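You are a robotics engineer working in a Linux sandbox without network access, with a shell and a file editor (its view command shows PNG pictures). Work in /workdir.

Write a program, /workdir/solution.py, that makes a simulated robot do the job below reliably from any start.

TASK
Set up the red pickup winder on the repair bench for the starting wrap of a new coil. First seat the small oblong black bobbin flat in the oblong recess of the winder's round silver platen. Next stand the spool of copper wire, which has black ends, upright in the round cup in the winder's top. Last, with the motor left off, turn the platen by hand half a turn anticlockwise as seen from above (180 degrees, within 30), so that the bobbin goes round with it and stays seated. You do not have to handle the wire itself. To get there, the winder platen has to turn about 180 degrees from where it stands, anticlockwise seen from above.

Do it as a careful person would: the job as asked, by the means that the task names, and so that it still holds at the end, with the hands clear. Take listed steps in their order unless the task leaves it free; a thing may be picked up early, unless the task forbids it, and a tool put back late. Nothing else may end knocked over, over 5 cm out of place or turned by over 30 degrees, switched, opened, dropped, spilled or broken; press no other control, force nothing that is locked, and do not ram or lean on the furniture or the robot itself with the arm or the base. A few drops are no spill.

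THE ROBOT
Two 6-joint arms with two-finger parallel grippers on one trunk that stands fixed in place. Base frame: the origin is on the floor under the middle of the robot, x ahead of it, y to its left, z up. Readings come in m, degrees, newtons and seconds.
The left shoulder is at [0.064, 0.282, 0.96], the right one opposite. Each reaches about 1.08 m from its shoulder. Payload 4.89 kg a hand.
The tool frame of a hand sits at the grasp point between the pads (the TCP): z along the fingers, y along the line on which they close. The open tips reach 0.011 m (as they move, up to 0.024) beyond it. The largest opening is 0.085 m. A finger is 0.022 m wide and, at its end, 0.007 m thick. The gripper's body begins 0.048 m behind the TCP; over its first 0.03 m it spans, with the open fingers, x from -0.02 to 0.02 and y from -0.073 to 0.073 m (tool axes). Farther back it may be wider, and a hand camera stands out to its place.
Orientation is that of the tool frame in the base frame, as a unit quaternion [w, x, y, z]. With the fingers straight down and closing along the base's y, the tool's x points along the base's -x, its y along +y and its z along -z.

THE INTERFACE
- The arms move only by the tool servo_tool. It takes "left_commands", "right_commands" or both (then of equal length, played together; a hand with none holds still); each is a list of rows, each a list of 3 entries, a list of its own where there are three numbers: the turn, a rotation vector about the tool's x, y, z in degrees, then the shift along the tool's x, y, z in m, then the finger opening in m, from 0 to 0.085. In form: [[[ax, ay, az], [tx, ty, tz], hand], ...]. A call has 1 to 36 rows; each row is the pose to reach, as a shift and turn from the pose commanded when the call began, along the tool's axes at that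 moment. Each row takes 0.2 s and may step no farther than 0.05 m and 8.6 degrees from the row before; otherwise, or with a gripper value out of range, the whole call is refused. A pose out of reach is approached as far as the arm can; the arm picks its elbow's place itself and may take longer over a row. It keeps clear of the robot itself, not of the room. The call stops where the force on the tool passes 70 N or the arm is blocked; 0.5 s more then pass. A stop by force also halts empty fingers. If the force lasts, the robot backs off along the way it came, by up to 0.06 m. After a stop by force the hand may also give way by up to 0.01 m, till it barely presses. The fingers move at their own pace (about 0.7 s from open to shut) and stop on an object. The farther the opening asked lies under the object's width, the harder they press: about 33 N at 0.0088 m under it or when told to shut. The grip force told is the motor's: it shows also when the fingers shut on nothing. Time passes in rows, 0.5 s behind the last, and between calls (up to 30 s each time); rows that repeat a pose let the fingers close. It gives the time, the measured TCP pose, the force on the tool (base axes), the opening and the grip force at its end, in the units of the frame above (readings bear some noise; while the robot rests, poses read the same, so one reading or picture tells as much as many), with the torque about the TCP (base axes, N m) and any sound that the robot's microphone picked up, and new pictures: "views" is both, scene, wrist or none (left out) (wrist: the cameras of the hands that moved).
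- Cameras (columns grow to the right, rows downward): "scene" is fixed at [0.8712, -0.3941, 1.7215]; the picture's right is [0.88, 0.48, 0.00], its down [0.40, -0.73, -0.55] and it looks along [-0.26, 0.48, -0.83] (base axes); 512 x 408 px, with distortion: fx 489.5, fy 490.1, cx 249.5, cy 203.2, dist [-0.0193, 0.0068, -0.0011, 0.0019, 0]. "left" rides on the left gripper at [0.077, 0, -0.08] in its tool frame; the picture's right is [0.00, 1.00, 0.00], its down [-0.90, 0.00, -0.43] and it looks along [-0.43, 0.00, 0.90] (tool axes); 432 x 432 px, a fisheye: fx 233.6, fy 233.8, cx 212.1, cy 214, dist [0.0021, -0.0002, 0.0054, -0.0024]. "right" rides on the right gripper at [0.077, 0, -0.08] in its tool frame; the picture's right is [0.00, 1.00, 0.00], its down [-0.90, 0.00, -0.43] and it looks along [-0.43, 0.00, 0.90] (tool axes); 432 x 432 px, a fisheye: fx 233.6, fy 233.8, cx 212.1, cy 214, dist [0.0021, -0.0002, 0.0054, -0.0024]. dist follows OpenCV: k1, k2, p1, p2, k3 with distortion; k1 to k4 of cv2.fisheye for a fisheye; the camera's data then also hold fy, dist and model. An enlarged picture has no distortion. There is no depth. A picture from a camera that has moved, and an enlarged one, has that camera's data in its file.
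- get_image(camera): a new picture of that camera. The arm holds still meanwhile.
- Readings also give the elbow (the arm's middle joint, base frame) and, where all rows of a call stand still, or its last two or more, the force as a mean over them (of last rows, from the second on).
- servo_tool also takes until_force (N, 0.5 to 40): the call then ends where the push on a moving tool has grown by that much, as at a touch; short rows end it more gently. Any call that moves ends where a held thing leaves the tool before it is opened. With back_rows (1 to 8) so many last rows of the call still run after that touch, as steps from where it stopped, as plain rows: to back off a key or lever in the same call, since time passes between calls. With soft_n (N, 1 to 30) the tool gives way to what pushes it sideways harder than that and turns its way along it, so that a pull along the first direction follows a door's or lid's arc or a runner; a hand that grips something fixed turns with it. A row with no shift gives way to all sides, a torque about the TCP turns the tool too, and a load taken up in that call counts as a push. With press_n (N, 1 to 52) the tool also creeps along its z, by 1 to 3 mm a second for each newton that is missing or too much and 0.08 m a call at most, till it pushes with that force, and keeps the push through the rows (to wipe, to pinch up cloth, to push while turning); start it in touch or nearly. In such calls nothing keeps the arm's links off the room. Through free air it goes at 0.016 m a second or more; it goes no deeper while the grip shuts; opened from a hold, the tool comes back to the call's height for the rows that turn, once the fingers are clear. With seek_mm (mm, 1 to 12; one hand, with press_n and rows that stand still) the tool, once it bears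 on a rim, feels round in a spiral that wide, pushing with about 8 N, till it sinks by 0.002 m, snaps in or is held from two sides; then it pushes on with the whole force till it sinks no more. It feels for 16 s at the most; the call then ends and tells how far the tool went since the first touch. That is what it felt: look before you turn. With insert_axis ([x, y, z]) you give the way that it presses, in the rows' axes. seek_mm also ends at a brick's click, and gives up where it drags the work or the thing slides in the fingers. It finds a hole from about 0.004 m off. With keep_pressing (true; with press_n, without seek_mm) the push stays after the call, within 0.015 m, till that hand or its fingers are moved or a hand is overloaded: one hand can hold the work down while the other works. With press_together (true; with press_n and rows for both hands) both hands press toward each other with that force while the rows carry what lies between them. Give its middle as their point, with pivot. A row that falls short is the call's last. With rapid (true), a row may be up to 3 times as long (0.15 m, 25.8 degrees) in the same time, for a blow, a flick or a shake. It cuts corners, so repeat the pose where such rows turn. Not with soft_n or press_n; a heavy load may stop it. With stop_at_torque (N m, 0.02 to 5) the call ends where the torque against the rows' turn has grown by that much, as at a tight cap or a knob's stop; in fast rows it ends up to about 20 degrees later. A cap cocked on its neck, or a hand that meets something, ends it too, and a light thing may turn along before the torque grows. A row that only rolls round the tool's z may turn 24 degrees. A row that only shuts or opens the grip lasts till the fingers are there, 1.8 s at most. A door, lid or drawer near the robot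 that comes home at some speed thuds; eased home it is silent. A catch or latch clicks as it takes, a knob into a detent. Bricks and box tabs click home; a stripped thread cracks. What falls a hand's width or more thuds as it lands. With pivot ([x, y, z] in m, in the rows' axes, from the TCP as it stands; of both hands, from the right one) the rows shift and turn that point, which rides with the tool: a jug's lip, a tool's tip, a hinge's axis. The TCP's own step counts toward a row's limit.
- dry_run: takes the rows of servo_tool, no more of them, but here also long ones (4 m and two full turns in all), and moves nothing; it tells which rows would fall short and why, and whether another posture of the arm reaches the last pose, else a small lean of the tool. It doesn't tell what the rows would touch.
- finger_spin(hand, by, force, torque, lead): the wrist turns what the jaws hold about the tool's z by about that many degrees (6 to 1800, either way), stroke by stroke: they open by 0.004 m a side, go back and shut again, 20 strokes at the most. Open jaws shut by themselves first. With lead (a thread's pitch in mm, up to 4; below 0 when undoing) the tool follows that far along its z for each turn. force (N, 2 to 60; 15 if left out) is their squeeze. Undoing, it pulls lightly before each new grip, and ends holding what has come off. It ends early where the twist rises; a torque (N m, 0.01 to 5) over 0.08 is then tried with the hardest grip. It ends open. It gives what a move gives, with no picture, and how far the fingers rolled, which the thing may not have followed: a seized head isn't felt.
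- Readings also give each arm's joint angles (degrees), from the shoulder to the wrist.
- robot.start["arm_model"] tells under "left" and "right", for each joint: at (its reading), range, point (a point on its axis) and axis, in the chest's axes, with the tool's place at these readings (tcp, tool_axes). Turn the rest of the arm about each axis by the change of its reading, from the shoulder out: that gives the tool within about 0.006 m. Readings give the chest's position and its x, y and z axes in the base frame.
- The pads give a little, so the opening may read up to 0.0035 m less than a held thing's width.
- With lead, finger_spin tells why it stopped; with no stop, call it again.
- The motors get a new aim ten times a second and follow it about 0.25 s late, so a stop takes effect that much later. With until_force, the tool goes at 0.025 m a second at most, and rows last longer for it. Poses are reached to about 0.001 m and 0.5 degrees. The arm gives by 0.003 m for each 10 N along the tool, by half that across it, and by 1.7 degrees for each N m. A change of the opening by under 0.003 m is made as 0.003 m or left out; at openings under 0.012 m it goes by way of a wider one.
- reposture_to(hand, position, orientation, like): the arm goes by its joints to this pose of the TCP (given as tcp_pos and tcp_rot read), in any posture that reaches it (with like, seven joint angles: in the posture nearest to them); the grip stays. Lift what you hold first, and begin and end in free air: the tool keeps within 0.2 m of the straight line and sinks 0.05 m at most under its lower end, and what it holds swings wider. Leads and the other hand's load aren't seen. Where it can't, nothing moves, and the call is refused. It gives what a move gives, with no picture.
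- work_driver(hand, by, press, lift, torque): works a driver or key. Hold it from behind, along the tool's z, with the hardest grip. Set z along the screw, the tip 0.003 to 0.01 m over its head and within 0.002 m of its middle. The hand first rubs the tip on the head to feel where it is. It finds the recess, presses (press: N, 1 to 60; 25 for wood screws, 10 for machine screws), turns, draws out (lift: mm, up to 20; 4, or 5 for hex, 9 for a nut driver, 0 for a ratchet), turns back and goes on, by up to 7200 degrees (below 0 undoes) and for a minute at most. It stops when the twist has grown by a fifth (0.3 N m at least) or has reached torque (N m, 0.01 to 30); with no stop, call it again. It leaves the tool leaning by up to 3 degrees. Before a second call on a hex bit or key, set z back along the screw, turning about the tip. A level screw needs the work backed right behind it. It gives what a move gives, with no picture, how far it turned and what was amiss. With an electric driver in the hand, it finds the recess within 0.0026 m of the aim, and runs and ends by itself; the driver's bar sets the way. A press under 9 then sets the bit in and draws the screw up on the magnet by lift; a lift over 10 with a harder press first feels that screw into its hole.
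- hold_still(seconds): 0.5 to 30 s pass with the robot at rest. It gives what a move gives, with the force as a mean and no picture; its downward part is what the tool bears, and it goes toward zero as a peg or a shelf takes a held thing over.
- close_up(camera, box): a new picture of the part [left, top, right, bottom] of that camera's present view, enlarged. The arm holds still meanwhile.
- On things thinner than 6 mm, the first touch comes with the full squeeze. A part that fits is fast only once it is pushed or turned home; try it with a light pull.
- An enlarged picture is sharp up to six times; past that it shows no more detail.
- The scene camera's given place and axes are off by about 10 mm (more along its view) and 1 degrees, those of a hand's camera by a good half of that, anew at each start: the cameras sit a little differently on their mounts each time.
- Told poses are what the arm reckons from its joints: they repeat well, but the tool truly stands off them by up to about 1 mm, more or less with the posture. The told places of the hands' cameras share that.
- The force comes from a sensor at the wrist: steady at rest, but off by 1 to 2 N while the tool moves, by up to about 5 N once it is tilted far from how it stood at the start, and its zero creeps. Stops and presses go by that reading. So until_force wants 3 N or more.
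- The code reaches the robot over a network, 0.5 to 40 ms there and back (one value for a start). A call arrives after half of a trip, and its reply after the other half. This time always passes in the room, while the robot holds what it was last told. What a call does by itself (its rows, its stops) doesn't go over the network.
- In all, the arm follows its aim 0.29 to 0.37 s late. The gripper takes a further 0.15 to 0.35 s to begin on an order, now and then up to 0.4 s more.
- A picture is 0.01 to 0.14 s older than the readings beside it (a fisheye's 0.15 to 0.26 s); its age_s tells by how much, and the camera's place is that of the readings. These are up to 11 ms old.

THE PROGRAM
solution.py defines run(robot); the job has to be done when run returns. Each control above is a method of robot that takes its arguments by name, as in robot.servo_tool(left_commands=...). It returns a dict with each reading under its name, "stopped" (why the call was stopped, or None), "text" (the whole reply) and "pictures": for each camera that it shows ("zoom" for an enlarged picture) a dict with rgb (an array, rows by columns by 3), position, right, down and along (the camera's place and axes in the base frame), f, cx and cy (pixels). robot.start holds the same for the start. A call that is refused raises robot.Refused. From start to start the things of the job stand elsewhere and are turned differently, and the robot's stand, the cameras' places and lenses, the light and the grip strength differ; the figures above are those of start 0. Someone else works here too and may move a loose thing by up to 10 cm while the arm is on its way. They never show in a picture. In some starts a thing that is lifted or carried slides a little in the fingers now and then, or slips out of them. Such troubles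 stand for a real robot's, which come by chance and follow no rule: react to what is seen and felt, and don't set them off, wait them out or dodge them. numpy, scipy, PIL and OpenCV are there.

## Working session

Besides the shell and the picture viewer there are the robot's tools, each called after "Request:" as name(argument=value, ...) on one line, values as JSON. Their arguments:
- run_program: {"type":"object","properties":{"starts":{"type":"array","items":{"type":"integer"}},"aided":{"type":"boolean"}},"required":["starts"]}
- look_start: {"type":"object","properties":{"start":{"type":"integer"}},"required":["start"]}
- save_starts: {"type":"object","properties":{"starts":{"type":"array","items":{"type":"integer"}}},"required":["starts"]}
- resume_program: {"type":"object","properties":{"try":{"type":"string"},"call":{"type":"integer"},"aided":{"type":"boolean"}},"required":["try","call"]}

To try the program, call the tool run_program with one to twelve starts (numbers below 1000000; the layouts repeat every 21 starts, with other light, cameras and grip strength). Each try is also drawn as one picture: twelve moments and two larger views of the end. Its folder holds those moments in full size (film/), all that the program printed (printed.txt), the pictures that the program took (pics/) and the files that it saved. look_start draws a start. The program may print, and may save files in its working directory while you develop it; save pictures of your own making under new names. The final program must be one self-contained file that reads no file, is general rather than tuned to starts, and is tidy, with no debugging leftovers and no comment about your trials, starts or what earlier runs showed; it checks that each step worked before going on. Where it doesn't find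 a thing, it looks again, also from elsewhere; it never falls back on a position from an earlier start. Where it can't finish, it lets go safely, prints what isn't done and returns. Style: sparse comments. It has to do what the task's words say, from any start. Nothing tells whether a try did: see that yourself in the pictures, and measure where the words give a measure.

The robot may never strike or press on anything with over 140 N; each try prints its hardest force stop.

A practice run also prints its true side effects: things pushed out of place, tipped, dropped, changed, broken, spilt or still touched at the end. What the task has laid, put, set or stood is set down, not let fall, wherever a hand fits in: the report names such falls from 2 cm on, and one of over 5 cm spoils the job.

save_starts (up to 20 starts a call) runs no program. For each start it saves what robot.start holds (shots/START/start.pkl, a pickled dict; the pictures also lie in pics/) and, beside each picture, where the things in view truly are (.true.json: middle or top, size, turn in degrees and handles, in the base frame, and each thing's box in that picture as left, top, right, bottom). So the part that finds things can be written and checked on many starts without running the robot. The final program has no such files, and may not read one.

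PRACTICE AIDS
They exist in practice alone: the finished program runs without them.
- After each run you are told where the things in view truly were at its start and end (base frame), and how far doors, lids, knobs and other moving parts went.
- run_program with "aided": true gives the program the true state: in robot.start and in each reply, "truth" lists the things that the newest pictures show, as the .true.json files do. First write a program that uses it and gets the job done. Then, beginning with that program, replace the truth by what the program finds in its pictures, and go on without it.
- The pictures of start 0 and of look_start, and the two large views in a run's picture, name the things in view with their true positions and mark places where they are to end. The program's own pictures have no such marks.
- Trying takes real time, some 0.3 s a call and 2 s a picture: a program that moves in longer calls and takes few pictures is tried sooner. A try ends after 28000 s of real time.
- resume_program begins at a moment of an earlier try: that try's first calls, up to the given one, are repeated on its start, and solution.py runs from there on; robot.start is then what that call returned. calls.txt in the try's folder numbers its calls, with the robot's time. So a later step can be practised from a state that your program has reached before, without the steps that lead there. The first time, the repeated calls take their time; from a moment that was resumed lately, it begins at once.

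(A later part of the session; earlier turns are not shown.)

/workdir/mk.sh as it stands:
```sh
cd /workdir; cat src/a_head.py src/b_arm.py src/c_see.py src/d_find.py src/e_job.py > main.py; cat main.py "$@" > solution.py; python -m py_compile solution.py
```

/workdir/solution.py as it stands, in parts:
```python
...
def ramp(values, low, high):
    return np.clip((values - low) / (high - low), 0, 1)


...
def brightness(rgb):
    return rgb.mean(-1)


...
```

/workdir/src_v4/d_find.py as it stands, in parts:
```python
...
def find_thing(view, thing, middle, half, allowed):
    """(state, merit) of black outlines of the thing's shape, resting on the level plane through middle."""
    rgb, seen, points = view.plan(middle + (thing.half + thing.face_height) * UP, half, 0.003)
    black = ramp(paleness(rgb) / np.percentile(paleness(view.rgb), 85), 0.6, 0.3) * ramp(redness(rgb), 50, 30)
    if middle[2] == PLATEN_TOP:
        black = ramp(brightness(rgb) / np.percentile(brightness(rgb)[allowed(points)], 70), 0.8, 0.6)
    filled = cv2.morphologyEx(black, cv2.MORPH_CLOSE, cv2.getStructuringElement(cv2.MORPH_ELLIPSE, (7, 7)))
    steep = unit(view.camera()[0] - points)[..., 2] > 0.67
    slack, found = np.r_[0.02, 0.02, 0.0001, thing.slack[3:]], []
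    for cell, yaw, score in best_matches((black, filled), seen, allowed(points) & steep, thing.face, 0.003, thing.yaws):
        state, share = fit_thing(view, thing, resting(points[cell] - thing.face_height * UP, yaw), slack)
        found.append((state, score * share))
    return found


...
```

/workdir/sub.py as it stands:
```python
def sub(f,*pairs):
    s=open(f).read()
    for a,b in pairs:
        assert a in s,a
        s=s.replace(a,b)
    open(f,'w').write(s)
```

```bash
cd /workdir && python - <<'E'
from sub import sub
sub('src/d_find.py',('black = ramp(brightness(rgb) / np.percentile(brightness(rgb)[allowed(points)], 70), 0.8, 0.6)','black = ramp(brightness(rgb) / (np.percentile(brightness(rgb)[allowed(points)], 70) + 1), 0.8, 0.6)'))
E
sh mk.sh; diff solution.py good_026.py; python -c "import solution"; python t36.py 2>&1 | tail -20
```

```text
602c602
<         black = ramp(brightness(rgb) / (np.percentile(brightness(rgb)[allowed(points)], 70) + 1), 0.8, 0.6)
---
>         black = ramp(brightness(rgb) / np.percentile(brightness(rgb)[allowed(points)], 70), 0.8, 0.6)
seated 16 [(0.4, 4), (0.4, 2), (0.4, 2), (0.41, 2), (0.41, 2), (0.42, 2), (0.45, 2), (0.45, 2), (0.45, 2), (0.45, 2), (0.46, 1), (0.46, 2), (0.54, 2), (0.55, 3), (0.69, 1), (0.82, 1)]
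empty 42 [(0.0, None), (0.0, None), (0.0, None), (0.05, None), (0.16, None), (0.18, None), (0.18, None), (0.18, None), (0.19, None), (0.19, None), (0.2, None), (0.2, None), (0.2, None), (0.2, None), (0.2, None), (0.2, None), (0.21, None), (0.21, None), (0.21, None), (0.21, None), (0.22, None), (0.22, None), (0.22, None), (0.22, None), (0.22, None)]
```

Request:
run_program(starts=[3014,3015,3016,3017,3018,3019,3020,3021,3022,3023])

```text
start 3014: the program ran to its end; ended at 263 s after 125 calls; force stops 0; side effects: none; picture: runs/028_start3014/film.png
truly, at the start (base frame, m): pickup bobbin middle [0.312, 0.158, 0.829], turned 141.0 degrees; winder platen recess top [0.85, 0.075, 0.893], turned -90.0 degrees; copper wire spool middle [0.356, -0.116, 0.847], turned 57.0 degrees; winder spool cup top [0.875, -0.075, 0.865], turned -90.0 degrees; winder platen middle [0.85, 0.075, 0.89], turned to -0.0 degrees (shut 0.0, open 360.0); cable tester test button middle [0.608, 0.282, 0.868], slid to -0.0 (shut 0.0, open 0.002); component tester clamp lever middle [0.655, 0.435, 0.88], turned to 0.0 degrees (shut 0.0, open 70.0); cable tester middle [0.63, 0.32, 0.842], turned -90.0 degrees; rechargeable aa cell middle [0.621, 0.207, 0.848], turned -90.0 degrees; component tester test button middle [0.572, 0.46, 0.851], slid to -0.0 (shut 0.0, open 0.002); valve tester type knob middle [0.795, 0.36, 0.898], turned to 0.0 degrees (shut 0.0, open 270.0); green patch cable first jack middle [0.535, 0.41, 0.827], turned -1.0 degrees; green patch cable middle [0.512, 0.289, 0.823]; twelve ax seven valve middle [0.669, 0.207, 0.85], turned -90.0 degrees; valve tester test button middle [0.795, 0.27, 0.893], slid to -0.0 (shut 0.0, open 0.002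); rechargeable aa cell middle [0.621, 0.171, 0.848], turned -90.0 degrees
truly, at the end (base frame, m): pickup bobbin middle [0.849, 0.075, 0.902], turned 82.0 degrees; winder platen recess top [0.85, 0.075, 0.893], turned 82.0 degrees; copper wire spool middle [0.876, -0.076, 0.892], turned 87.0 degrees; winder spool cup top [0.875, -0.075, 0.865], turned -90.0 degrees; winder platen middle [0.85, 0.075, 0.89], turned to 171.7 degrees (shut 0.0, open 360.0); cable tester test button middle [0.608, 0.282, 0.868], slid to -0.0 (shut 0.0, open 0.002); rechargeable aa cell middle [0.621, 0.207, 0.848], turned -90.0 degrees; rechargeable aa cell middle [0.621, 0.171, 0.848], turned -90.0 degrees; alkaline aa cell middle [0.621, 0.135, 0.848], turned -90.0 degrees; six v six valve middle [0.669, 0.149, 0.865], turned -90.0 degrees; el eighty-four valve middle [0.669, 0.178, 0.86], turned -90.0 degrees; yellow patch cable first jack middle [0.535, 0.16, 0.827], turned -1.0 degrees; nine volt battery middle [0.621, 0.099, 0.846], turned -90.0 degrees; twelve ax seven valve middle [0.669, 0.207, 0.85], turned -90.0 degrees; yellow patch cable second jack middle [0.49, 0.16, 0.827], turned -1.0 degrees; green patch cable middle [0.512, 0.289, 0.823]
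truly, parts that move: winder platen turns from 0 (shut) to 360 (open) degrees: -0 at the start, -0.3 to 171.9 on the way, 171.7 at the end; cable tester test button slides from 0 (shut) to 2 (open) mm: -0 at the start, -0 to -0 on the way, -0 at the end; component tester clamp lever turns from 0 (shut) to 70 (open) degrees: 0 at the start, 0 to 0 on the way, 0 at the end; component tester test button slides from 0 (shut) to 2 (open) mm: -0 at the start, -0 to -0 on the way, -0 at the end; valve tester type knob turns from 0 (shut) to 270 (open) degrees: 0 at the start, 0 to 0 on the way, 0 at the end; valve tester test button slides from 0 (shut) to 2 (open) mm: -0 at the start, -0 to -0 on the way, -0 at the end; pickup winder reset button slides from 0 (shut) to 2 (open) mm: -0 at the start, -0 to -0 on the way, -0 at the end; pickup winder speed knob turns from 0 (shut) to 270 (open) degrees: 0 at the start, 0 to 0 on the way, 0 at the end
With the bobbin: stopped in row 8 (left hand): the held thing left the tool; the commanded pose is now the measured one.
With the bobbin: the bobbin is not in the fingers.
The platen has turned by 172 degrees.
Done.

start 3015: the program ran to its end; ended at 236 s after 109 calls; force stops 0; side effects: none; picture: runs/028_start3015/film.png
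truly, at the start (base frame, m): pickup bobbin middle [0.466, -0.134, 0.829], turned 136.0 degrees; winder platen recess top [0.9, 0.075, 0.893], turned -90.0 degrees; copper wire spool middle [0.469, -0.016, 0.847], turned -8.0 degrees; winder spool cup top [0.925, -0.075, 0.865], turned -90.0 degrees; winder platen middle [0.9, 0.075, 0.89], turned to -0.0 degrees (shut 0.0, open 360.0); cable tester test button middle [0.658, 0.282, 0.868], slid to -0.0 (shut 0.0, open 0.002); rechargeable aa cell middle [0.671, 0.207, 0.848], turned -90.0 degrees; rechargeable aa cell middle [0.671, 0.171, 0.848], turned -90.0 degrees; green patch cable middle [0.562, 0.289, 0.823]; yellow patch cable first jack middle [0.585, 0.16, 0.827], turned -1.0 degrees; cable tester middle [0.68, 0.32, 0.842], turned -90.0 degrees; alkaline aa cell middle [0.671, 0.135, 0.848], turned -90.0 degrees; yellow patch cable second jack middle [0.54, 0.16, 0.827], turned -1.0 degrees; el eighty-four valve middle [0.719, 0.178, 0.86], turned -90.0 degrees; six v six valve middle [0.719, 0.149, 0.865], turned -90.0 degrees; twelve ax seven valve middle [0.719, 0.207, 0.85], turned -90.0 degrees
truly, at the end (base frame, m): pickup bobbin middle [0.899, 0.074, 0.902], turned 86.0 degrees; winder platen recess top [0.9, 0.075, 0.893], turned 86.0 degrees; copper wire spool middle [0.925, -0.076, 0.892], turned 8.0 degrees; winder spool cup top [0.925, -0.075, 0.865], turned -90.0 degrees; winder platen middle [0.9, 0.075, 0.89], turned to 175.6 degrees (shut 0.0, open 360.0); cable tester test button middle [0.658, 0.282, 0.868], slid to -0.0 (shut 0.0, open 0.002); rechargeable aa cell middle [0.671, 0.207, 0.848], turned -90.0 degrees; yellow patch cable second jack middle [0.54, 0.16, 0.827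], turned -1.0 degrees; rechargeable aa cell middle [0.671, 0.171, 0.848], turned -90.0 degrees; yellow patch cable first jack middle [0.585, 0.16, 0.827], turned -1.0 degrees; alkaline aa cell middle [0.671, 0.135, 0.848], turned -90.0 degrees; green patch cable middle [0.562, 0.289, 0.823]; six v six valve middle [0.719, 0.149, 0.865], turned -90.0 degrees; el eighty-four valve middle [0.719, 0.178, 0.86], turned -90.0 degrees; nine volt battery middle [0.671, 0.099, 0.846], turned -90.0 degrees; twelve ax seven valve middle [0.719, 0.207, 0.85], turned -90.0 degrees
truly, parts that move: winder platen turns from 0 (shut) to 360 (open) degrees: -0 at the start, -0.1 to 175.7 on the way, 175.6 at the end; cable tester test button slides from 0 (shut) to 2 (open) mm: -0 at the start, -0 to -0 on the way, -0 at the end; pickup winder reset button slides from 0 (shut) to 2 (open) mm: -0 at the start, -0 to -0 on the way, -0 at the end; pickup winder speed knob turns from 0 (shut) to 270 (open) degrees: 0 at the start, 0 to 0 on the way, 0 at the end; pickup winder run switch turns from -7 (shut) to 7 (open) degrees: -7 at the start, -7 to -7 on the way, -7 at the end; valve tester test button slides from 0 (shut) to 2 (open) mm: -0 at the start, -0 to -0 on the way, -0 at the end; valve tester needle turns from 0 (shut) to 84 (open) degrees: 0 at the start, 0 to 0 on the way, 0 at the end
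The platen has turned by 176 degrees.
Done.

start 3016: the program ran to its end; ended at 209 s after 96 calls; force stops 0; side effects: none; picture: runs/028_start3016/film.png
truly, at the start (base frame, m): pickup bobbin middle [0.387, 0.223, 0.829], turned 42.0 degrees; winder platen recess top [0.95, 0.125, 0.893], turned -90.0 degrees; copper wire spool middle [0.381, -0.109, 0.847], turned -172.0 degrees; winder spool cup top [0.975, -0.025, 0.865], turned -90.0 degrees; winder platen middle [0.95, 0.125, 0.89], turned to -0.0 degrees (shut 0.0, open 360.0); cable tester test button middle [0.708, 0.332, 0.868], slid to -0.0 (shut 0.0, open 0.002); green patch cable middle [0.612, 0.339, 0.823]; green patch cable second jack middle [0.59, 0.46, 0.827], turned -179.0 degrees; green patch cable first jack middle [0.635, 0.46, 0.827], turned 0.0 degrees; cable tester middle [0.73, 0.37, 0.842], turned -90.0 degrees; component tester test button middle [0.672, 0.51, 0.851], slid to -0.0 (shut 0.0, open 0.002); component tester clamp lever middle [0.755, 0.485, 0.88], turned to 0.0 degrees (shut 0.0, open 70.0); rechargeable aa cell middle [0.721, 0.257, 0.848], turned -90.0 degrees; yellow patch cable second jack middle [0.59, 0.21, 0.827], turned -1.0 degrees; yellow patch cable first jack middle [0.635, 0.21, 0.827], turned -1.0 degrees; rechargeable aa cell middle [0.721, 0.221, 0.848], turned -90.0 degrees
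truly, at the end (base frame, m): pickup bobbin middle [0.949, 0.125, 0.902], turned -94.0 degrees; winder platen recess top [0.95, 0.125, 0.893], turned 86.0 degrees; copper wire spool middle [0.976, -0.026, 0.892], turned -160.0 degrees; winder spool cup top [0.975, -0.025, 0.865], turned -90.0 degrees; winder platen middle [0.95, 0.125, 0.89], turned to 175.8 degrees (shut 0.0, open 360.0); yellow patch cable second jack middle [0.59, 0.21, 0.827], turned -1.0 degrees; yellow patch cable first jack middle [0.635, 0.21, 0.827], turned -1.0 degrees; alkaline aa cell middle [0.721, 0.185, 0.848], turned -90.0 degrees; rechargeable aa cell middle [0.721, 0.221, 0.848], turned -90.0 degrees; yellow patch cable middle [0.612, 0.088, 0.823]; cable tester test button middle [0.708, 0.332, 0.868], slid to -0.0 (shut 0.0, open 0.002); rechargeable aa cell middle [0.721, 0.257, 0.848], turned -90.0 degrees; nine volt battery middle [0.721, 0.149, 0.846], turned -90.0 degrees; green patch cable middle [0.612, 0.339, 0.823]; nine volt battery middle [0.721, 0.113, 0.846], turned -90.0 degrees; six v six valve middle [0.769, 0.199, 0.865], turned -90.0 degrees
truly, parts that move: winder platen turns from 0 (shut) to 360 (open) degrees: -0 at the start, -0 to 176 on the way, 175.8 at the end; cable tester test button slides from 0 (shut) to 2 (open) mm: -0 at the start, -0 to -0 on the way, -0 at the end; component tester test button slides from 0 (shut) to 2 (open) mm: -0 at the start, -0 to -0 on the way, -0 at the end; component tester clamp lever turns from 0 (shut) to 70 (open) degrees: 0 at the start, 0 to 0 on the way, 0 at the end; pickup winder reset button slides from 0 (shut) to 2 (open) mm: -0 at the start, -0 to -0 on the way, -0 at the end; pickup winder speed knob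 turns from 0 (shut) to 270 (open) degrees: 0 at the start, 0 to 0 on the way, 0 at the end; valve tester test button slides from 0 (shut) to 2 (open) mm: -0 at the start, -0 to -0 on the way, -0 at the end; pickup winder run switch turns from -7 (shut) to 7 (open) degrees: -7 at the start, -7 to -7 on the way, -7 at the end
The platen has turned by 176 degrees.
Done.

start 3017: the program ran to its end; ended at 206 s after 96 calls; force stops 0; side effects: none; picture: runs/028_start3017/film.png
truly, at the start (base frame, m): pickup bobbin middle [0.365, 0.025, 0.829], turned -159.0 degrees; winder platen recess top [0.9, 0.075, 0.893], turned -90.0 degrees; copper wire spool middle [0.525, -0.097, 0.847], turned -145.0 degrees; winder spool cup top [0.925, -0.075, 0.865], turned -90.0 degrees; winder platen middle [0.9, 0.075, 0.89], turned to -0.0 degrees (shut 0.0, open 360.0); cable tester test button middle [0.658, 0.282, 0.868], slid to -0.0 (shut 0.0, open 0.002); yellow patch cable second jack middle [0.54, 0.16, 0.827], turned -1.0 degrees; green patch cable middle [0.562, 0.289, 0.823]; rechargeable aa cell middle [0.671, 0.207, 0.848], turned -90.0 degrees; yellow patch cable first jack middle [0.585, 0.16, 0.827], turned -1.0 degrees; rechargeable aa cell middle [0.671, 0.171, 0.848], turned -90.0 degrees; alkaline aa cell middle [0.671, 0.135, 0.848], turned -90.0 degrees; el eighty-four valve middle [0.719, 0.178, 0.86], turned -90.0 degrees; six v six valve middle [0.719, 0.149, 0.865], turned -90.0 degrees; cable tester middle [0.68, 0.32, 0.842], turned -90.0 degrees; nine volt battery middle [0.671, 0.099, 0.846], turned -90.0 degrees
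truly, at the end (base frame, m): pickup bobbin middle [0.9, 0.074, 0.902], turned 84.0 degrees; winder platen recess top [0.9, 0.075, 0.893], turned 84.0 degrees; copper wire spool middle [0.926, -0.077, 0.892], turned -130.0 degrees; winder spool cup top [0.925, -0.075, 0.865], turned -90.0 degrees; winder platen middle [0.9, 0.075, 0.89], turned to 173.6 degrees (shut 0.0, open 360.0); cable tester test button middle [0.658, 0.282, 0.868], slid to -0.0 (shut 0.0, open 0.002); rechargeable aa cell middle [0.671, 0.207, 0.848], turned -90.0 degrees; yellow patch cable second jack middle [0.54, 0.16, 0.827], turned -1.0 degrees; rechargeable aa cell middle [0.671, 0.171, 0.848], turned -90.0 degrees; yellow patch cable first jack middle [0.585, 0.16, 0.827], turned -1.0 degrees; alkaline aa cell middle [0.671, 0.135, 0.848], turned -90.0 degrees; green patch cable middle [0.562, 0.289, 0.823]; six v six valve middle [0.719, 0.149, 0.865], turned -90.0 degrees; el eighty-four valve middle [0.719, 0.178, 0.86], turned -90.0 degrees; nine volt battery middle [0.671, 0.099, 0.846], turned -90.0 degrees; twelve ax seven valve middle [0.719, 0.207, 0.85], turned -90.0 degrees
truly, parts that move: winder platen turns from 0 (shut) to 360 (open) degrees: -0 at the start, -0 to 173.7 on the way, 173.6 at the end; cable tester test button slides from 0 (shut) to 2 (open) mm: -0 at the start, -0 to -0 on the way, -0 at the end; pickup winder reset button slides from 0 (shut) to 2 (open) mm: -0 at the start, -0 to -0 on the way, -0 at the end; pickup winder speed knob turns from 0 (shut) to 270 (open) degrees: 0 at the start, 0 to 0 on the way, 0 at the end; pickup winder run switch turns from -7 (shut) to 7 (open) degrees: -7 at the start, -7 to -7 on the way, -7 at the end; valve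 tester test button slides from 0 (shut) to 2 (open) mm: -0 at the start, -0 to -0 on the way, -0 at the end; valve tester needle turns from 0 (shut) to 84 (open) degrees: 0 at the start, 0 to 0 on the way, 0 at the end; repair bench right drawer slides from 0 (shut) to 352 (open) mm: 0 at the start, 0 to 0 on the way, 0 at the end
The platen has turned by 174 degrees.
Done.

start 3018: the program ran to its end; ended at 400 s after 185 calls; force stops 0; side effects: none; picture: runs/028_start3018/film.png
truly, at the start (base frame, m): pickup bobbin middle [0.375, -0.091, 0.829], turned 35.0 degrees; winder platen recess top [0.9, 0.125, 0.893], turned -90.0 degrees; copper wire spool middle [0.489, 0.019, 0.847], turned -157.0 degrees; winder spool cup top [0.925, -0.025, 0.865], turned -90.0 degrees; winder platen middle [0.9, 0.125, 0.89], turned to -0.0 degrees (shut 0.0, open 360.0); cable tester test button middle [0.658, 0.332, 0.868], slid to -0.0 (shut 0.0, open 0.002); yellow patch cable second jack middle [0.54, 0.21, 0.827], turned -1.0 degrees; green patch cable middle [0.562, 0.339, 0.823]; rechargeable aa cell middle [0.671, 0.257, 0.848], turned -90.0 degrees; yellow patch cable first jack middle [0.585, 0.21, 0.827], turned -1.0 degrees; rechargeable aa cell middle [0.671, 0.221, 0.848], turned -90.0 degrees; alkaline aa cell middle [0.671, 0.185, 0.848], turned -90.0 degrees; cable tester middle [0.68, 0.37, 0.842], turned -90.0 degrees; el eighty-four valve middle [0.719, 0.228, 0.86], turned -90.0 degrees; six v six valve middle [0.719, 0.199, 0.865], turned -90.0 degrees; nine volt battery middle [0.671, 0.149, 0.846], turned -90.0 degrees
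truly, at the end (base frame, m): pickup bobbin middle [0.899, 0.125, 0.902], turned -92.0 degrees; winder platen recess top [0.9, 0.125, 0.893], turned 88.0 degrees; copper wire spool middle [0.924, -0.025, 0.892], turned -157.0 degrees; winder spool cup top [0.925, -0.025, 0.865], turned -90.0 degrees; winder platen middle [0.9, 0.125, 0.89], turned to 177.8 degrees (shut 0.0, open 360.0); yellow patch cable second jack middle [0.54, 0.21, 0.827], turned -1.0 degrees; yellow patch cable first jack middle [0.585, 0.21, 0.827], turned -1.0 degrees; alkaline aa cell middle [0.671, 0.185, 0.848], turned -90.0 degrees; rechargeable aa cell middle [0.671, 0.221, 0.848], turned -90.0 degrees; rechargeable aa cell middle [0.671, 0.257, 0.848], turned -90.0 degrees; nine volt battery middle [0.671, 0.149, 0.846], turned -90.0 degrees; cable tester test button middle [0.658, 0.332, 0.868], slid to -0.0 (shut 0.0, open 0.002); six v six valve middle [0.719, 0.199, 0.865], turned -90.0 degrees; nine volt battery middle [0.671, 0.113, 0.846], turned -90.0 degrees; el eighty-four valve middle [0.719, 0.228, 0.86], turned -90.0 degrees; yellow patch cable middle [0.562, 0.088, 0.823]
truly, parts that move: winder platen turns from 0 (shut) to 360 (open) degrees: -0 at the start, -0 to 177.9 on the way, 177.8 at the end; cable tester test button slides from 0 (shut) to 2 (open) mm: -0 at the start, -0 to -0 on the way, -0 at the end; pickup winder reset button slides from 0 (shut) to 2 (open) mm: -0 at the start, -0 to -0 on the way, -0 at the end; pickup winder speed knob turns from 0 (shut) to 270 (open) degrees: 0 at the start, 0 to 0 on the way, 0 at the end; pickup winder run switch turns from -7 (shut) to 7 (open) degrees: -7 at the start, -7 to -7 on the way, -7 at the end; valve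 tester test button slides from 0 (shut) to 2 (open) mm: -0 at the start, -0 to -0 on the way, -0 at the end; valve tester needle turns from 0 (shut) to 84 (open) degrees: 0 at the start, 0 to 0 on the way, 0 at the end
With the bobbin: the bobbin is not in the fingers.
With the bobbin: the fingers have not closed on it.
The platen has turned by 178 degrees.
Done.

start 3019: the program ran to its end; ended at 262 s after 115 calls; force stops 0; side effects: none; picture: runs/028_start3019/film.png
truly, at the start (base frame, m): pickup bobbin middle [0.435, 0.257, 0.829], turned 166.0 degrees; winder platen recess top [0.85, 0.025, 0.893], turned -90.0 degrees; copper wire spool middle [0.339, -0.123, 0.847], turned -75.0 degrees; winder spool cup top [0.875, -0.125, 0.865], turned -90.0 degrees; winder platen middle [0.85, 0.025, 0.89], turned to -0.0 degrees (shut 0.0, open 360.0); cable tester test button middle [0.608, 0.232, 0.868], slid to -0.0 (shut 0.0, open 0.002); rechargeable aa cell middle [0.621, 0.157, 0.848], turned -90.0 degrees; green patch cable middle [0.512, 0.239, 0.823]; cable tester middle [0.63, 0.27, 0.842], turned -90.0 degrees; rechargeable aa cell middle [0.621, 0.121, 0.848], turned -90.0 degrees; yellow patch cable first jack middle [0.535, 0.11, 0.827], turned -1.0 degrees; yellow patch cable second jack middle [0.49, 0.11, 0.827], turned -1.0 degrees; el eighty-four valve middle [0.669, 0.128, 0.86], turned -90.0 degrees; alkaline aa cell middle [0.621, 0.085, 0.848], turned -90.0 degrees; twelve ax seven valve middle [0.669, 0.157, 0.85], turned -90.0 degrees; green patch cable first jack middle [0.535, 0.36, 0.827], turned -1.0 degrees
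truly, at the end (base frame, m): pickup bobbin middle [0.849, 0.026, 0.902], turned 83.0 degrees; winder platen recess top [0.85, 0.025, 0.893], turned 83.0 degrees; copper wire spool middle [0.876, -0.126, 0.892], turned -46.0 degrees; winder spool cup top [0.875, -0.125, 0.865], turned -90.0 degrees; winder platen middle [0.85, 0.025, 0.89], turned to 173.5 degrees (shut 0.0, open 360.0); cable tester test button middle [0.608, 0.232, 0.868], slid to -0.0 (shut 0.0, open 0.002); rechargeable aa cell middle [0.621, 0.157, 0.848], turned -90.0 degrees; rechargeable aa cell middle [0.621, 0.121, 0.848], turned -90.0 degrees; cable tester middle [0.63, 0.27, 0.842], turned -90.0 degrees; el eighty-four valve middle [0.669, 0.128, 0.86], turned -90.0 degrees; green patch cable middle [0.512, 0.239, 0.823]; twelve ax seven valve middle [0.669, 0.157, 0.85], turned -90.0 degrees; six v six valve middle [0.669, 0.099, 0.865], turned -90.0 degrees; alkaline aa cell middle [0.621, 0.085, 0.848], turned -90.0 degrees; yellow patch cable first jack middle [0.535, 0.11, 0.827], turned -1.0 degrees; yellow patch cable second jack middle [0.49, 0.11, 0.827], turned -1.0 degrees
truly, parts that move: winder platen turns from 0 (shut) to 360 (open) degrees: -0 at the start, -0.2 to 173.6 on the way, 173.5 at the end; cable tester test button slides from 0 (shut) to 2 (open) mm: -0 at the start, -0 to -0 on the way, -0 at the end; pickup winder reset button slides from 0 (shut) to 2 (open) mm: -0 at the start, -0 to -0 on the way, -0 at the end; pickup winder speed knob turns from 0 (shut) to 270 (open) degrees: 0 at the start, 0 to 0 on the way, 0 at the end; valve tester test button slides from 0 (shut) to 2 (open) mm: -0 at the start, -0 to -0 on the way, -0 at the end; pickup winder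 run switch turns from -7 (shut) to 7 (open) degrees: -7 at the start, -7 to -7 on the way, -7 at the end; valve tester needle turns from 0 (shut) to 84 (open) degrees: 0 at the start, 0 to 0 on the way, 0 at the end; component tester test button slides from 0 (shut) to 2 (open) mm: -0 at the start, -0 to -0 on the way, -0 at the end
The platen has turned by 173 degrees.
Done.

start 3020: the program ran to its end; ended at 230 s after 109 calls; force stops 0; side effects: none; picture: runs/028_start3020/film.png
truly, at the start (base frame, m): pickup bobbin middle [0.384, 0.253, 0.829], turned -138.0 degrees; winder platen recess top [0.9, 0.075, 0.893], turned -90.0 degrees; copper wire spool middle [0.578, -0.152, 0.847], turned -142.0 degrees; winder spool cup top [0.925, -0.075, 0.865], turned -90.0 degrees; winder platen middle [0.9, 0.075, 0.89], turned to -0.0 degrees (shut 0.0, open 360.0); cable tester test button middle [0.658, 0.282, 0.868], slid to -0.0 (shut 0.0, open 0.002); rechargeable aa cell middle [0.671, 0.207, 0.848], turned -90.0 degrees; rechargeable aa cell middle [0.671, 0.171, 0.848], turned -90.0 degrees; alkaline aa cell middle [0.671, 0.135, 0.848], turned -90.0 degrees; el eighty-four valve middle [0.719, 0.178, 0.86], turned -90.0 degrees; green patch cable middle [0.562, 0.289, 0.823]; yellow patch cable first jack middle [0.585, 0.16, 0.827], turned -1.0 degrees; six v six valve middle [0.719, 0.149, 0.865], turned -90.0 degrees; yellow patch cable second jack middle [0.54, 0.16, 0.827], turned -1.0 degrees; cable tester middle [0.68, 0.32, 0.842], turned -90.0 degrees; twelve ax seven valve middle [0.719, 0.207, 0.85], turned -90.0 degrees
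truly, at the end (base frame, m): pickup bobbin middle [0.9, 0.074, 0.902], turned 82.0 degrees; winder platen recess top [0.9, 0.075, 0.893], turned 80.0 degrees; copper wire spool middle [0.926, -0.076, 0.892], turned -127.0 degrees; winder spool cup top [0.925, -0.075, 0.865], turned -90.0 degrees; winder platen middle [0.9, 0.075, 0.89], turned to 170.5 degrees (shut 0.0, open 360.0); cable tester test button middle [0.658, 0.282, 0.868], slid to -0.0 (shut 0.0, open 0.002); rechargeable aa cell middle [0.671, 0.207, 0.848], turned -90.0 degrees; yellow patch cable second jack middle [0.54, 0.16, 0.827], turned -1.0 degrees; rechargeable aa cell middle [0.671, 0.171, 0.848], turned -90.0 degrees; yellow patch cable first jack middle [0.585, 0.16, 0.827], turned -1.0 degrees; alkaline aa cell middle [0.671, 0.135, 0.848], turned -90.0 degrees; green patch cable middle [0.562, 0.289, 0.823]; six v six valve middle [0.719, 0.149, 0.865], turned -90.0 degrees; el eighty-four valve middle [0.719, 0.178, 0.86], turned -90.0 degrees; nine volt battery middle [0.671, 0.099, 0.846], turned -90.0 degrees; twelve ax seven valve middle [0.719, 0.207, 0.85], turned -90.0 degrees
truly, parts that move: winder platen turns from 0 (shut) to 360 (open) degrees: -0 at the start, -0 to 170.6 on the way, 170.5 at the end; cable tester test button slides from 0 (shut) to 2 (open) mm: -0 at the start, -0 to -0 on the way, -0 at the end; pickup winder reset button slides from 0 (shut) to 2 (open) mm: -0 at the start, -0 to -0 on the way, -0 at the end; pickup winder speed knob turns from 0 (shut) to 270 (open) degrees: 0 at the start, 0 to 0 on the way, 0 at the end; pickup winder run switch turns from -7 (shut) to 7 (open) degrees: -7 at the start, -7 to -7 on the way, -7 at the end; valve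 tester test button slides from 0 (shut) to 2 (open) mm: -0 at the start, -0 to -0 on the way, -0 at the end; valve tester needle turns from 0 (shut) to 84 (open) degrees: 0 at the start, 0 to 0 on the way, 0 at the end; component tester test button slides from 0 (shut) to 2 (open) mm: -0 at the start, -0 to -0 on the way, -0 at the end
The platen has turned by 170 degrees.
Done.

start 3021: the program ran to its end; ended at 204 s after 94 calls; force stops 0; side effects: none; picture: runs/028_start3021/film.png
truly, at the start (base frame, m): pickup bobbin middle [0.478, -0.006, 0.829], turned -146.0 degrees; winder platen recess top [0.9, 0.125, 0.893], turned -90.0 degrees; copper wire spool middle [0.339, 0.091, 0.847], turned -119.0 degrees; winder spool cup top [0.925, -0.025, 0.865], turned -90.0 degrees; winder platen middle [0.9, 0.125, 0.89], turned to -0.0 degrees (shut 0.0, open 360.0); cable tester test button middle [0.658, 0.332, 0.868], slid to -0.0 (shut 0.0, open 0.002); component tester clamp lever middle [0.705, 0.485, 0.88], turned to 0.0 degrees (shut 0.0, open 70.0); cable tester middle [0.68, 0.37, 0.842], turned -90.0 degrees; component tester test button middle [0.622, 0.51, 0.851], slid to -0.0 (shut 0.0, open 0.002); green patch cable middle [0.562, 0.339, 0.823]; green patch cable first jack middle [0.585, 0.46, 0.827], turned -1.0 degrees; green patch cable second jack middle [0.54, 0.46, 0.827], turned -179.0 degrees; rechargeable aa cell middle [0.671, 0.257, 0.848], turned -90.0 degrees; rechargeable aa cell middle [0.671, 0.221, 0.848], turned -90.0 degrees; component tester middle [0.66, 0.51, 0.834], turned -90.0 degrees; twelve ax seven valve middle [0.719, 0.257, 0.85], turned -90.0 degrees
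truly, at the end (base frame, m): pickup bobbin middle [0.899, 0.125, 0.902], turned 86.0 degrees; winder platen recess top [0.9, 0.125, 0.893], turned 86.0 degrees; copper wire spool middle [0.925, -0.026, 0.892], turned -59.0 degrees; winder spool cup top [0.925, -0.025, 0.865], turned -90.0 degrees; winder platen middle [0.9, 0.125, 0.89], turned to 176.0 degrees (shut 0.0, open 360.0); yellow patch cable second jack middle [0.54, 0.21, 0.827], turned -1.0 degrees; yellow patch cable first jack middle [0.585, 0.21, 0.827], turned -1.0 degrees; alkaline aa cell middle [0.671, 0.185, 0.848], turned -90.0 degrees; rechargeable aa cell middle [0.671, 0.221, 0.848], turned -90.0 degrees; rechargeable aa cell middle [0.671, 0.257, 0.848], turned -90.0 degrees; nine volt battery middle [0.671, 0.149, 0.846], turned -90.0 degrees; cable tester test button middle [0.658, 0.332, 0.868], slid to -0.0 (shut 0.0, open 0.002); six v six valve middle [0.719, 0.199, 0.865], turned -90.0 degrees; nine volt battery middle [0.671, 0.113, 0.846], turned -90.0 degrees; el eighty-four valve middle [0.719, 0.228, 0.86], turned -90.0 degrees; yellow patch cable middle [0.562, 0.088, 0.823]
truly, parts that move: winder platen turns from 0 (shut) to 360 (open) degrees: -0 at the start, -0 to 176.5 on the way, 176 at the end; cable tester test button slides from 0 (shut) to 2 (open) mm: -0 at the start, -0 to -0 on the way, -0 at the end; component tester clamp lever turns from 0 (shut) to 70 (open) degrees: 0 at the start, 0 to 0 on the way, 0 at the end; component tester test button slides from 0 (shut) to 2 (open) mm: -0 at the start, -0 to -0 on the way, -0 at the end; pickup winder reset button slides from 0 (shut) to 2 (open) mm: -0 at the start, -0 to -0 on the way, -0 at the end; pickup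 winder speed knob turns from 0 (shut) to 270 (open) degrees: 0 at the start, 0 to 0 on the way, 0 at the end; pickup winder run switch turns from -7 (shut) to 7 (open) degrees: -7 at the start, -7 to -7 on the way, -7 at the end; valve tester test button slides from 0 (shut) to 2 (open) mm: -0 at the start, -0 to -0 on the way, -0 at the end
The platen has turned by 176 degrees.
Done.

start 3022: the program ran to its end; ended at 215 s after 95 calls; force stops 0; side effects: none; picture: runs/028_start3022/film.png
truly, at the start (base frame, m): pickup bobbin middle [0.413, -0.213, 0.829], turned 171.0 degrees; winder platen recess top [0.85, 0.025, 0.893], turned -90.0 degrees; copper wire spool middle [0.344, -0.005, 0.847], turned -165.0 degrees; winder spool cup top [0.875, -0.125, 0.865], turned -90.0 degrees; winder platen middle [0.85, 0.025, 0.89], turned to -0.0 degrees (shut 0.0, open 360.0); cable tester test button middle [0.608, 0.232, 0.868], slid to -0.0 (shut 0.0, open 0.002); rechargeable aa cell middle [0.621, 0.157, 0.848], turned -90.0 degrees; rechargeable aa cell middle [0.621, 0.121, 0.848], turned -90.0 degrees; alkaline aa cell middle [0.621, 0.085, 0.848], turned -90.0 degrees; pickup winder run switch middle [0.765, -0.145, 0.885], turned to -7.0 degrees (shut -7.0, open 7.0); six v six valve middle [0.669, 0.099, 0.865], turned -90.0 degrees; el eighty-four valve middle [0.669, 0.128, 0.86], turned -90.0 degrees; yellow patch cable first jack middle [0.535, 0.11, 0.827], turned -1.0 degrees; twelve ax seven valve middle [0.669, 0.157, 0.85], turned -90.0 degrees; yellow patch cable second jack middle [0.49, 0.11, 0.827], turned -1.0 degrees; nine volt battery middle [0.621, 0.049, 0.846], turned -90.0 degrees
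truly, at the end (base frame, m): pickup bobbin middle [0.849, 0.024, 0.902], turned 87.0 degrees; winder platen recess top [0.85, 0.025, 0.893], turned 86.0 degrees; copper wire spool middle [0.876, -0.126, 0.892], turned -121.0 degrees; winder spool cup top [0.875, -0.125, 0.865], turned -90.0 degrees; winder platen middle [0.85, 0.025, 0.89], turned to 176.2 degrees (shut 0.0, open 360.0); cable tester test button middle [0.608, 0.232, 0.868], slid to -0.0 (shut 0.0, open 0.002); rechargeable aa cell middle [0.621, 0.157, 0.848], turned -90.0 degrees; rechargeable aa cell middle [0.621, 0.121, 0.848], turned -90.0 degrees; cable tester middle [0.63, 0.27, 0.842], turned -90.0 degrees; el eighty-four valve middle [0.669, 0.128, 0.86], turned -90.0 degrees; twelve ax seven valve middle [0.669, 0.157, 0.85], turned -90.0 degrees; green patch cable middle [0.512, 0.239, 0.823]; six v six valve middle [0.669, 0.099, 0.865], turned -90.0 degrees; alkaline aa cell middle [0.621, 0.085, 0.848], turned -90.0 degrees; yellow patch cable first jack middle [0.535, 0.11, 0.827], turned -1.0 degrees; yellow patch cable second jack middle [0.49, 0.11, 0.827], turned -1.0 degrees
truly, parts that move: winder platen turns from 0 (shut) to 360 (open) degrees: -0 at the start, -0 to 176.6 on the way, 176.2 at the end; cable tester test button slides from 0 (shut) to 2 (open) mm: -0 at the start, -0 to -0 on the way, -0 at the end; pickup winder run switch turns from -7 (shut) to 7 (open) degrees: -7 at the start, -7 to -7 on the way, -7 at the end; pickup winder reset button slides from 0 (shut) to 2 (open) mm: -0 at the start, -0 to -0 on the way, -0 at the end; pickup winder speed knob turns from 0 (shut) to 270 (open) degrees: 0 at the start, 0 to 0 on the way, 0 at the end; valve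 tester test button slides from 0 (shut) to 2 (open) mm: -0 at the start, -0 to -0 on the way, -0 at the end; valve tester needle turns from 0 (shut) to 84 (open) degrees: 0 at the start, 0 to 0 on the way, 0 at the end
The platen has turned by 176 degrees.
Done.

start 3023: the program ran to its end; ended at 215 s after 96 calls; force stops 0; side effects: none; picture: runs/028_start3023/film.png
truly, at the start (base frame, m): pickup bobbin middle [0.445, 0.229, 0.829], turned 174.0 degrees; winder platen recess top [0.95, 0.075, 0.893], turned -90.0 degrees; copper wire spool middle [0.33, -0.153, 0.847], turned 6.0 degrees; winder spool cup top [0.975, -0.075, 0.865], turned -90.0 degrees; winder platen middle [0.95, 0.075, 0.89], turned to -0.0 degrees (shut 0.0, open 360.0); cable tester test button middle [0.708, 0.282, 0.868], slid to -0.0 (shut 0.0, open 0.002); component tester clamp lever middle [0.755, 0.435, 0.88], turned to 0.0 degrees (shut 0.0, open 70.0); component tester test button middle [0.672, 0.46, 0.851], slid to -0.0 (shut 0.0, open 0.002); green patch cable second jack middle [0.59, 0.41, 0.827], turned -179.0 degrees; green patch cable first jack middle [0.635, 0.41, 0.827], turned -1.0 degrees; green patch cable middle [0.612, 0.289, 0.823]; cable tester middle [0.73, 0.32, 0.842], turned -90.0 degrees; component tester middle [0.71, 0.46, 0.834], turned -90.0 degrees; rechargeable aa cell middle [0.721, 0.207, 0.848], turned -90.0 degrees; rechargeable aa cell middle [0.721, 0.171, 0.848], turned -90.0 degrees; twelve ax seven valve middle [0.769, 0.207, 0.85], turned -90.0 degrees
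truly, at the end (base frame, m): pickup bobbin middle [0.95, 0.073, 0.902], turned 81.0 degrees; winder platen recess top [0.95, 0.075, 0.893], turned 81.0 degrees; copper wire spool middle [0.976, -0.076, 0.892], turned 36.0 degrees; winder spool cup top [0.975, -0.075, 0.865], turned -90.0 degrees; winder platen middle [0.95, 0.075, 0.89], turned to 171.2 degrees (shut 0.0, open 360.0); yellow patch cable second jack middle [0.59, 0.16, 0.827], turned -1.0 degrees; cable tester test button middle [0.708, 0.282, 0.868], slid to -0.0 (shut 0.0, open 0.002); yellow patch cable first jack middle [0.635, 0.16, 0.827], turned -1.0 degrees; green patch cable middle [0.612, 0.289, 0.823]; rechargeable aa cell middle [0.721, 0.207, 0.848], turned -90.0 degrees; rechargeable aa cell middle [0.721, 0.171, 0.848], turned -90.0 degrees; alkaline aa cell middle [0.721, 0.135, 0.848], turned -90.0 degrees; nine volt battery middle [0.721, 0.099, 0.846], turned -90.0 degrees; six v six valve middle [0.769, 0.149, 0.865], turned -90.0 degrees; el eighty-four valve middle [0.769, 0.178, 0.86], turned -90.0 degrees; yellow patch cable middle [0.612, 0.038, 0.823]
truly, parts that move: winder platen turns from 0 (shut) to 360 (open) degrees: -0 at the start, -0.1 to 171.5 on the way, 171.2 at the end; cable tester test button slides from 0 (shut) to 2 (open) mm: -0 at the start, -0 to -0 on the way, -0 at the end; component tester clamp lever turns from 0 (shut) to 70 (open) degrees: 0 at the start, 0 to 0 on the way, 0 at the end; component tester test button slides from 0 (shut) to 2 (open) mm: -0 at the start, -0 to -0 on the way, -0 at the end; pickup winder reset button slides from 0 (shut) to 2 (open) mm: -0 at the start, -0 to -0 on the way, -0 at the end; pickup winder speed knob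 turns from 0 (shut) to 270 (open) degrees: 0 at the start, 0 to 0 on the way, 0 at the end; pickup winder run switch turns from -7 (shut) to 7 (open) degrees: -7 at the start, -7 to -7 on the way, -7 at the end; valve tester test button slides from 0 (shut) to 2 (open) mm: -0 at the start, -0 to -0 on the way, -0 at the end
The platen has turned by 171 degrees.
Done.
```

View /workdir/runs/028_start3018/film.png

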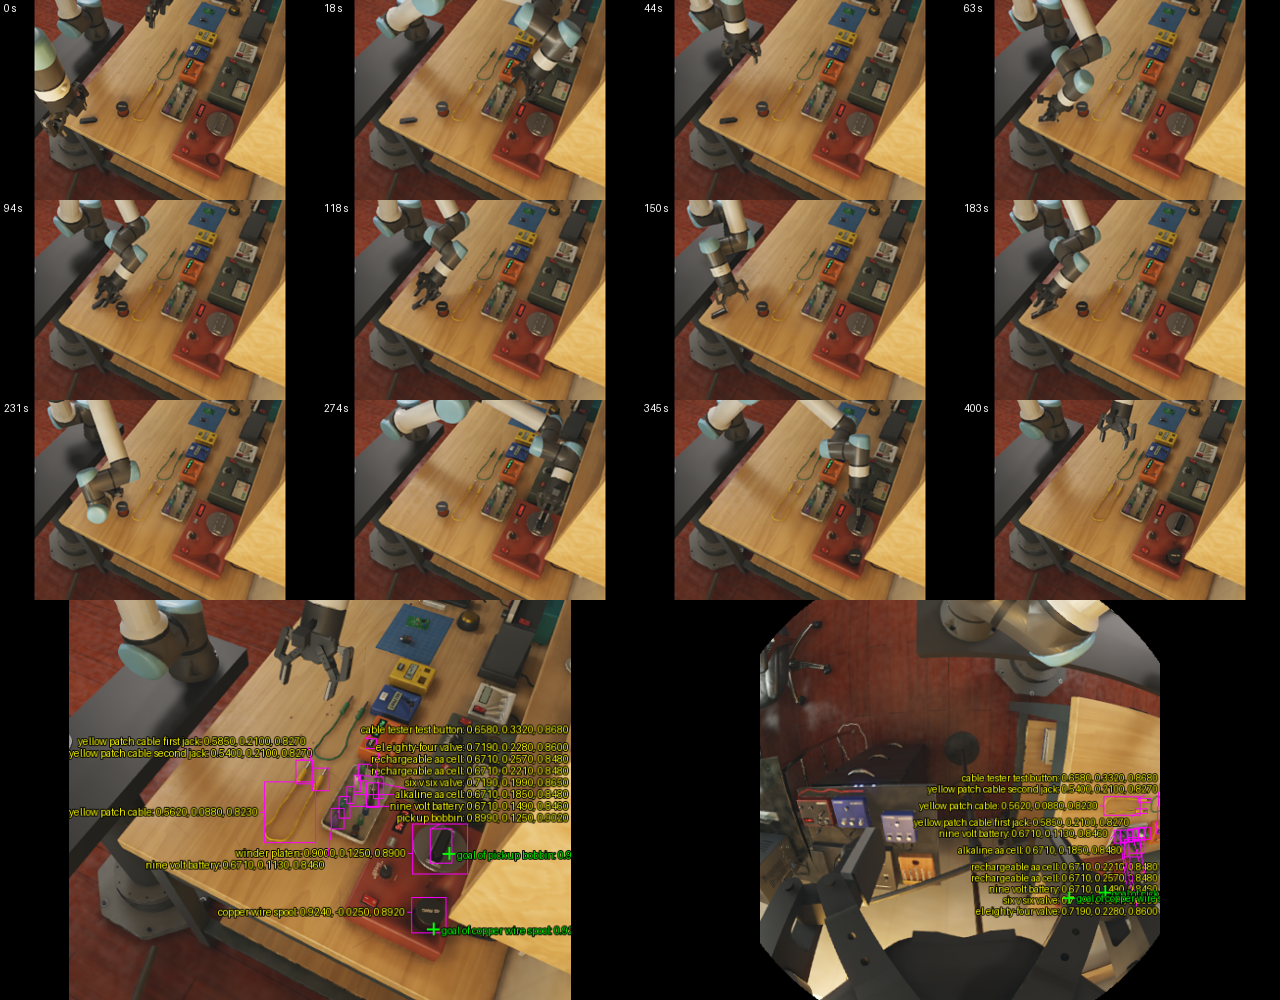

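View /workdir/runs/028_start3014/film.png

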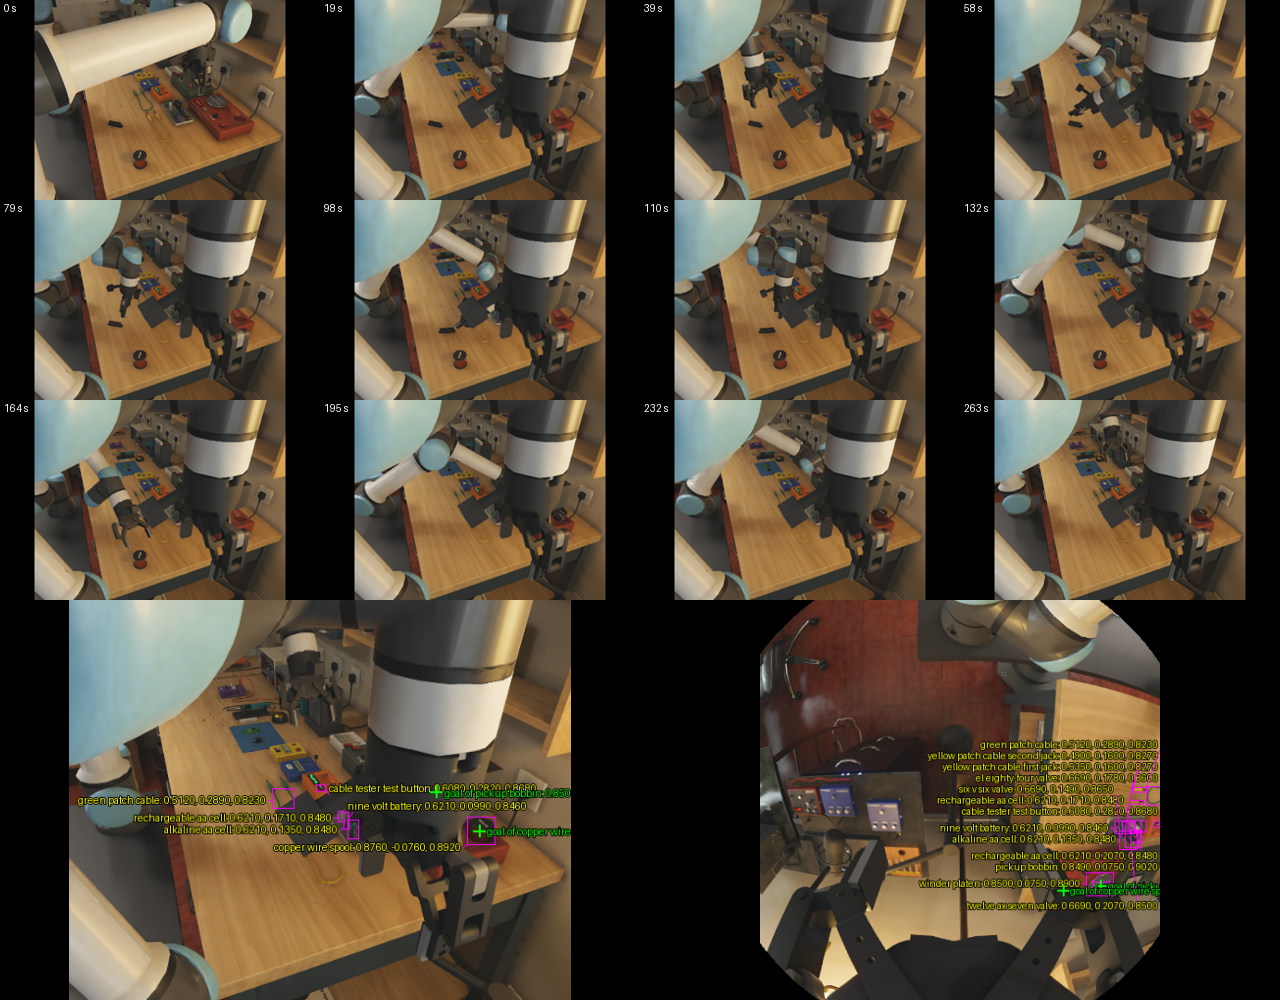

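```bash
cd /workdir && cp solution.py good_028.py && cat runs/028_start3018/calls.txt | cut -c1-200 | sed -n 25,125p; cat dl.py | head -40; grep -il warn runs/028_*/printed.txt
```

```text
25 43.9 s get_image
26 47.3 s servo_tool
27 47.3 s get_image
28 49.6 s servo_tool
29 53.9 s servo_tool
30 53.9 s get_image
31 57.3 s servo_tool
32 57.3 s get_image
33 59.6 s servo_tool
34 61.0 s servo_tool
35 63.2 s servo_tool
36 68.2 s servo_tool
37 74.6 s servo_tool
38 75.8 s servo_tool
39 78.0 s servo_tool
40 79.5 s servo_tool
41 82.0 s servo_tool
42 82.1 s get_image
43 85.3 s servo_tool
44 88.3 s servo_tool
45 88.3 s get_image
46 91.6 s servo_tool
47 91.6 s get_image
48 93.9 s servo_tool
49 95.7 s servo_tool
50 98.0 s servo_tool
51 98.0 s get_image
52 101.0 s servo_tool
53 102.2 s servo_tool
54 104.5 s servo_tool
55 106.1 s servo_tool
56 109.1 s servo_tool
57 109.1 s get_image
58 111.6 s servo_tool
59 114.5 s servo_tool
60 114.5 s get_image
61 117.8 s servo_tool
62 117.8 s get_image
63 120.2 s servo_tool
64 121.6 s servo_tool
65 123.8 s servo_tool
66 123.8 s get_image
67 126.9 s servo_tool
68 129.1 s servo_tool
69 130.9 s servo_tool
70 133.8 s servo_tool
71 133.8 s get_image
72 138.8 s servo_tool
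73 138.8 s get_image
74 141.3 s servo_tool
75 147.1 s servo_tool
76 147.1 s get_image
77 150.5 s servo_tool
78 152.7 s servo_tool
79 154.9 s servo_tool
80 156.6 s servo_tool
81 158.8 s servo_tool
82 160.8 s servo_tool
83 163.0 s servo_tool
84 163.8 s servo_tool
85 166.8 s servo_tool
86 166.9 s get_image
87 171.5 s servo_tool
88 171.5 s get_image
89 174.9 s servo_tool
90 179.6 s servo_tool
91 179.6 s get_image
92 183.0 s servo_tool
93 183.0 s get_image
94 185.4 s servo_tool
95 186.8 s servo_tool
96 189.0 s servo_tool
97 193.3 s servo_tool
98 199.7 s servo_tool
99 200.9 s servo_tool
100 203.2 s servo_tool
101 205.0 s servo_tool
102 207.9 s servo_tool
103 207.9 s get_image
104 210.5 s servo_tool
105 215.2 s servo_tool
106 215.2 s get_image
107 218.6 s servo_tool
108 220.8 s servo_tool
109 222.7 s servo_tool
110 224.9 s servo_tool
111 231.4 s servo_tool
112 235.4 s servo_tool
113 236.4 s servo_tool
114 238.7 s servo_tool
115 239.5 s servo_tool
116 242.4 s servo_tool
117 242.4 s get_image
118 245.5 s servo_tool
119 250.0 s servo_tool
120 250.0 s get_image
121 253.3 s servo_tool
122 253.3 s get_image
123 255.6 s servo_tool
124 257.1 s servo_tool
125 259.3 s servo_tool
from main import *
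from lib0 import loadpic
np.set_printoptions(precision=4,suppress=True,linewidth=200)
CA=np.array([[0,-0.9032,-0.4293],[1,0,0],[0,-0.4293,0.9032]])
class FakeArm:
    def __init__(s,p,opening):
        F=np.stack([p['right'],p['down'],p['along']],1);s.axes=F@CA.T;s.pose=np.r_[p['position']-s.axes@CAMERA,0,0];s.opening=opening
def view(f,mount,opening=0.085):
    p=loadpic(f);return View(p,FakeArm(p,opening),mount)
def show(v,shapes,s=1.5,col=(0,255,0)):
    im=cv2.resize(v.picture['rgb'][:,:,::-1],None,fx=s,fy=s,interpolation=cv2.INTER_CUBIC)
    for X in shapes:
        uv=np.float32((v.project(X)+0.5)*s-0.5);h=cv2.convexHull(uv)
        cv2.polylines(im,[np.int32(np.round(h*16))],True,col,1,cv2.LINE_AA,4)
    return im
def sheet(ims,n,f='pics/a.png'):
    ims=list(ims)
    while len(ims)%n: ims.append(np.zeros_like(ims[0]))
    cv2.imwrite(f,np.vstack([np.hstack(ims[i:i+n]) for i in range(0,len(ims),n)]))
import pickle,glob
B,S='pickup bobbin','copper wire spool'
class LA:
    def __init__(s,r): s.pose,s.axes,s.opening=r['pose'],r['axes'],r['opening']
def recs(pattern,calibrated=True):
    for d in sorted(glob.glob(pattern),key=lambda d:(d.split('_')[0],int(d.split('start')[1]))):
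        try: L=pickle.load(open(d+'/log.pkl','rb'))
        except FileNotFoundError: continue
        m=L['mount'].copy() if calibrated else np.zeros(6)
        for r,f in zip(L['log'],sorted(glob.glob(d+'/pics/*_left.png'))[1:]):
            r['dir']=d;r['mount']=m;r['file']=f
        yield d,L['log']
def V(r): return View(loadpic(r['file']),LA(r),r['mount'])
def tP(log): 
    for r in log[::-1]:
        if 'winder platen recess' in r['truth']: return np.array(r['truth']['winder platen recess']['top'])
```

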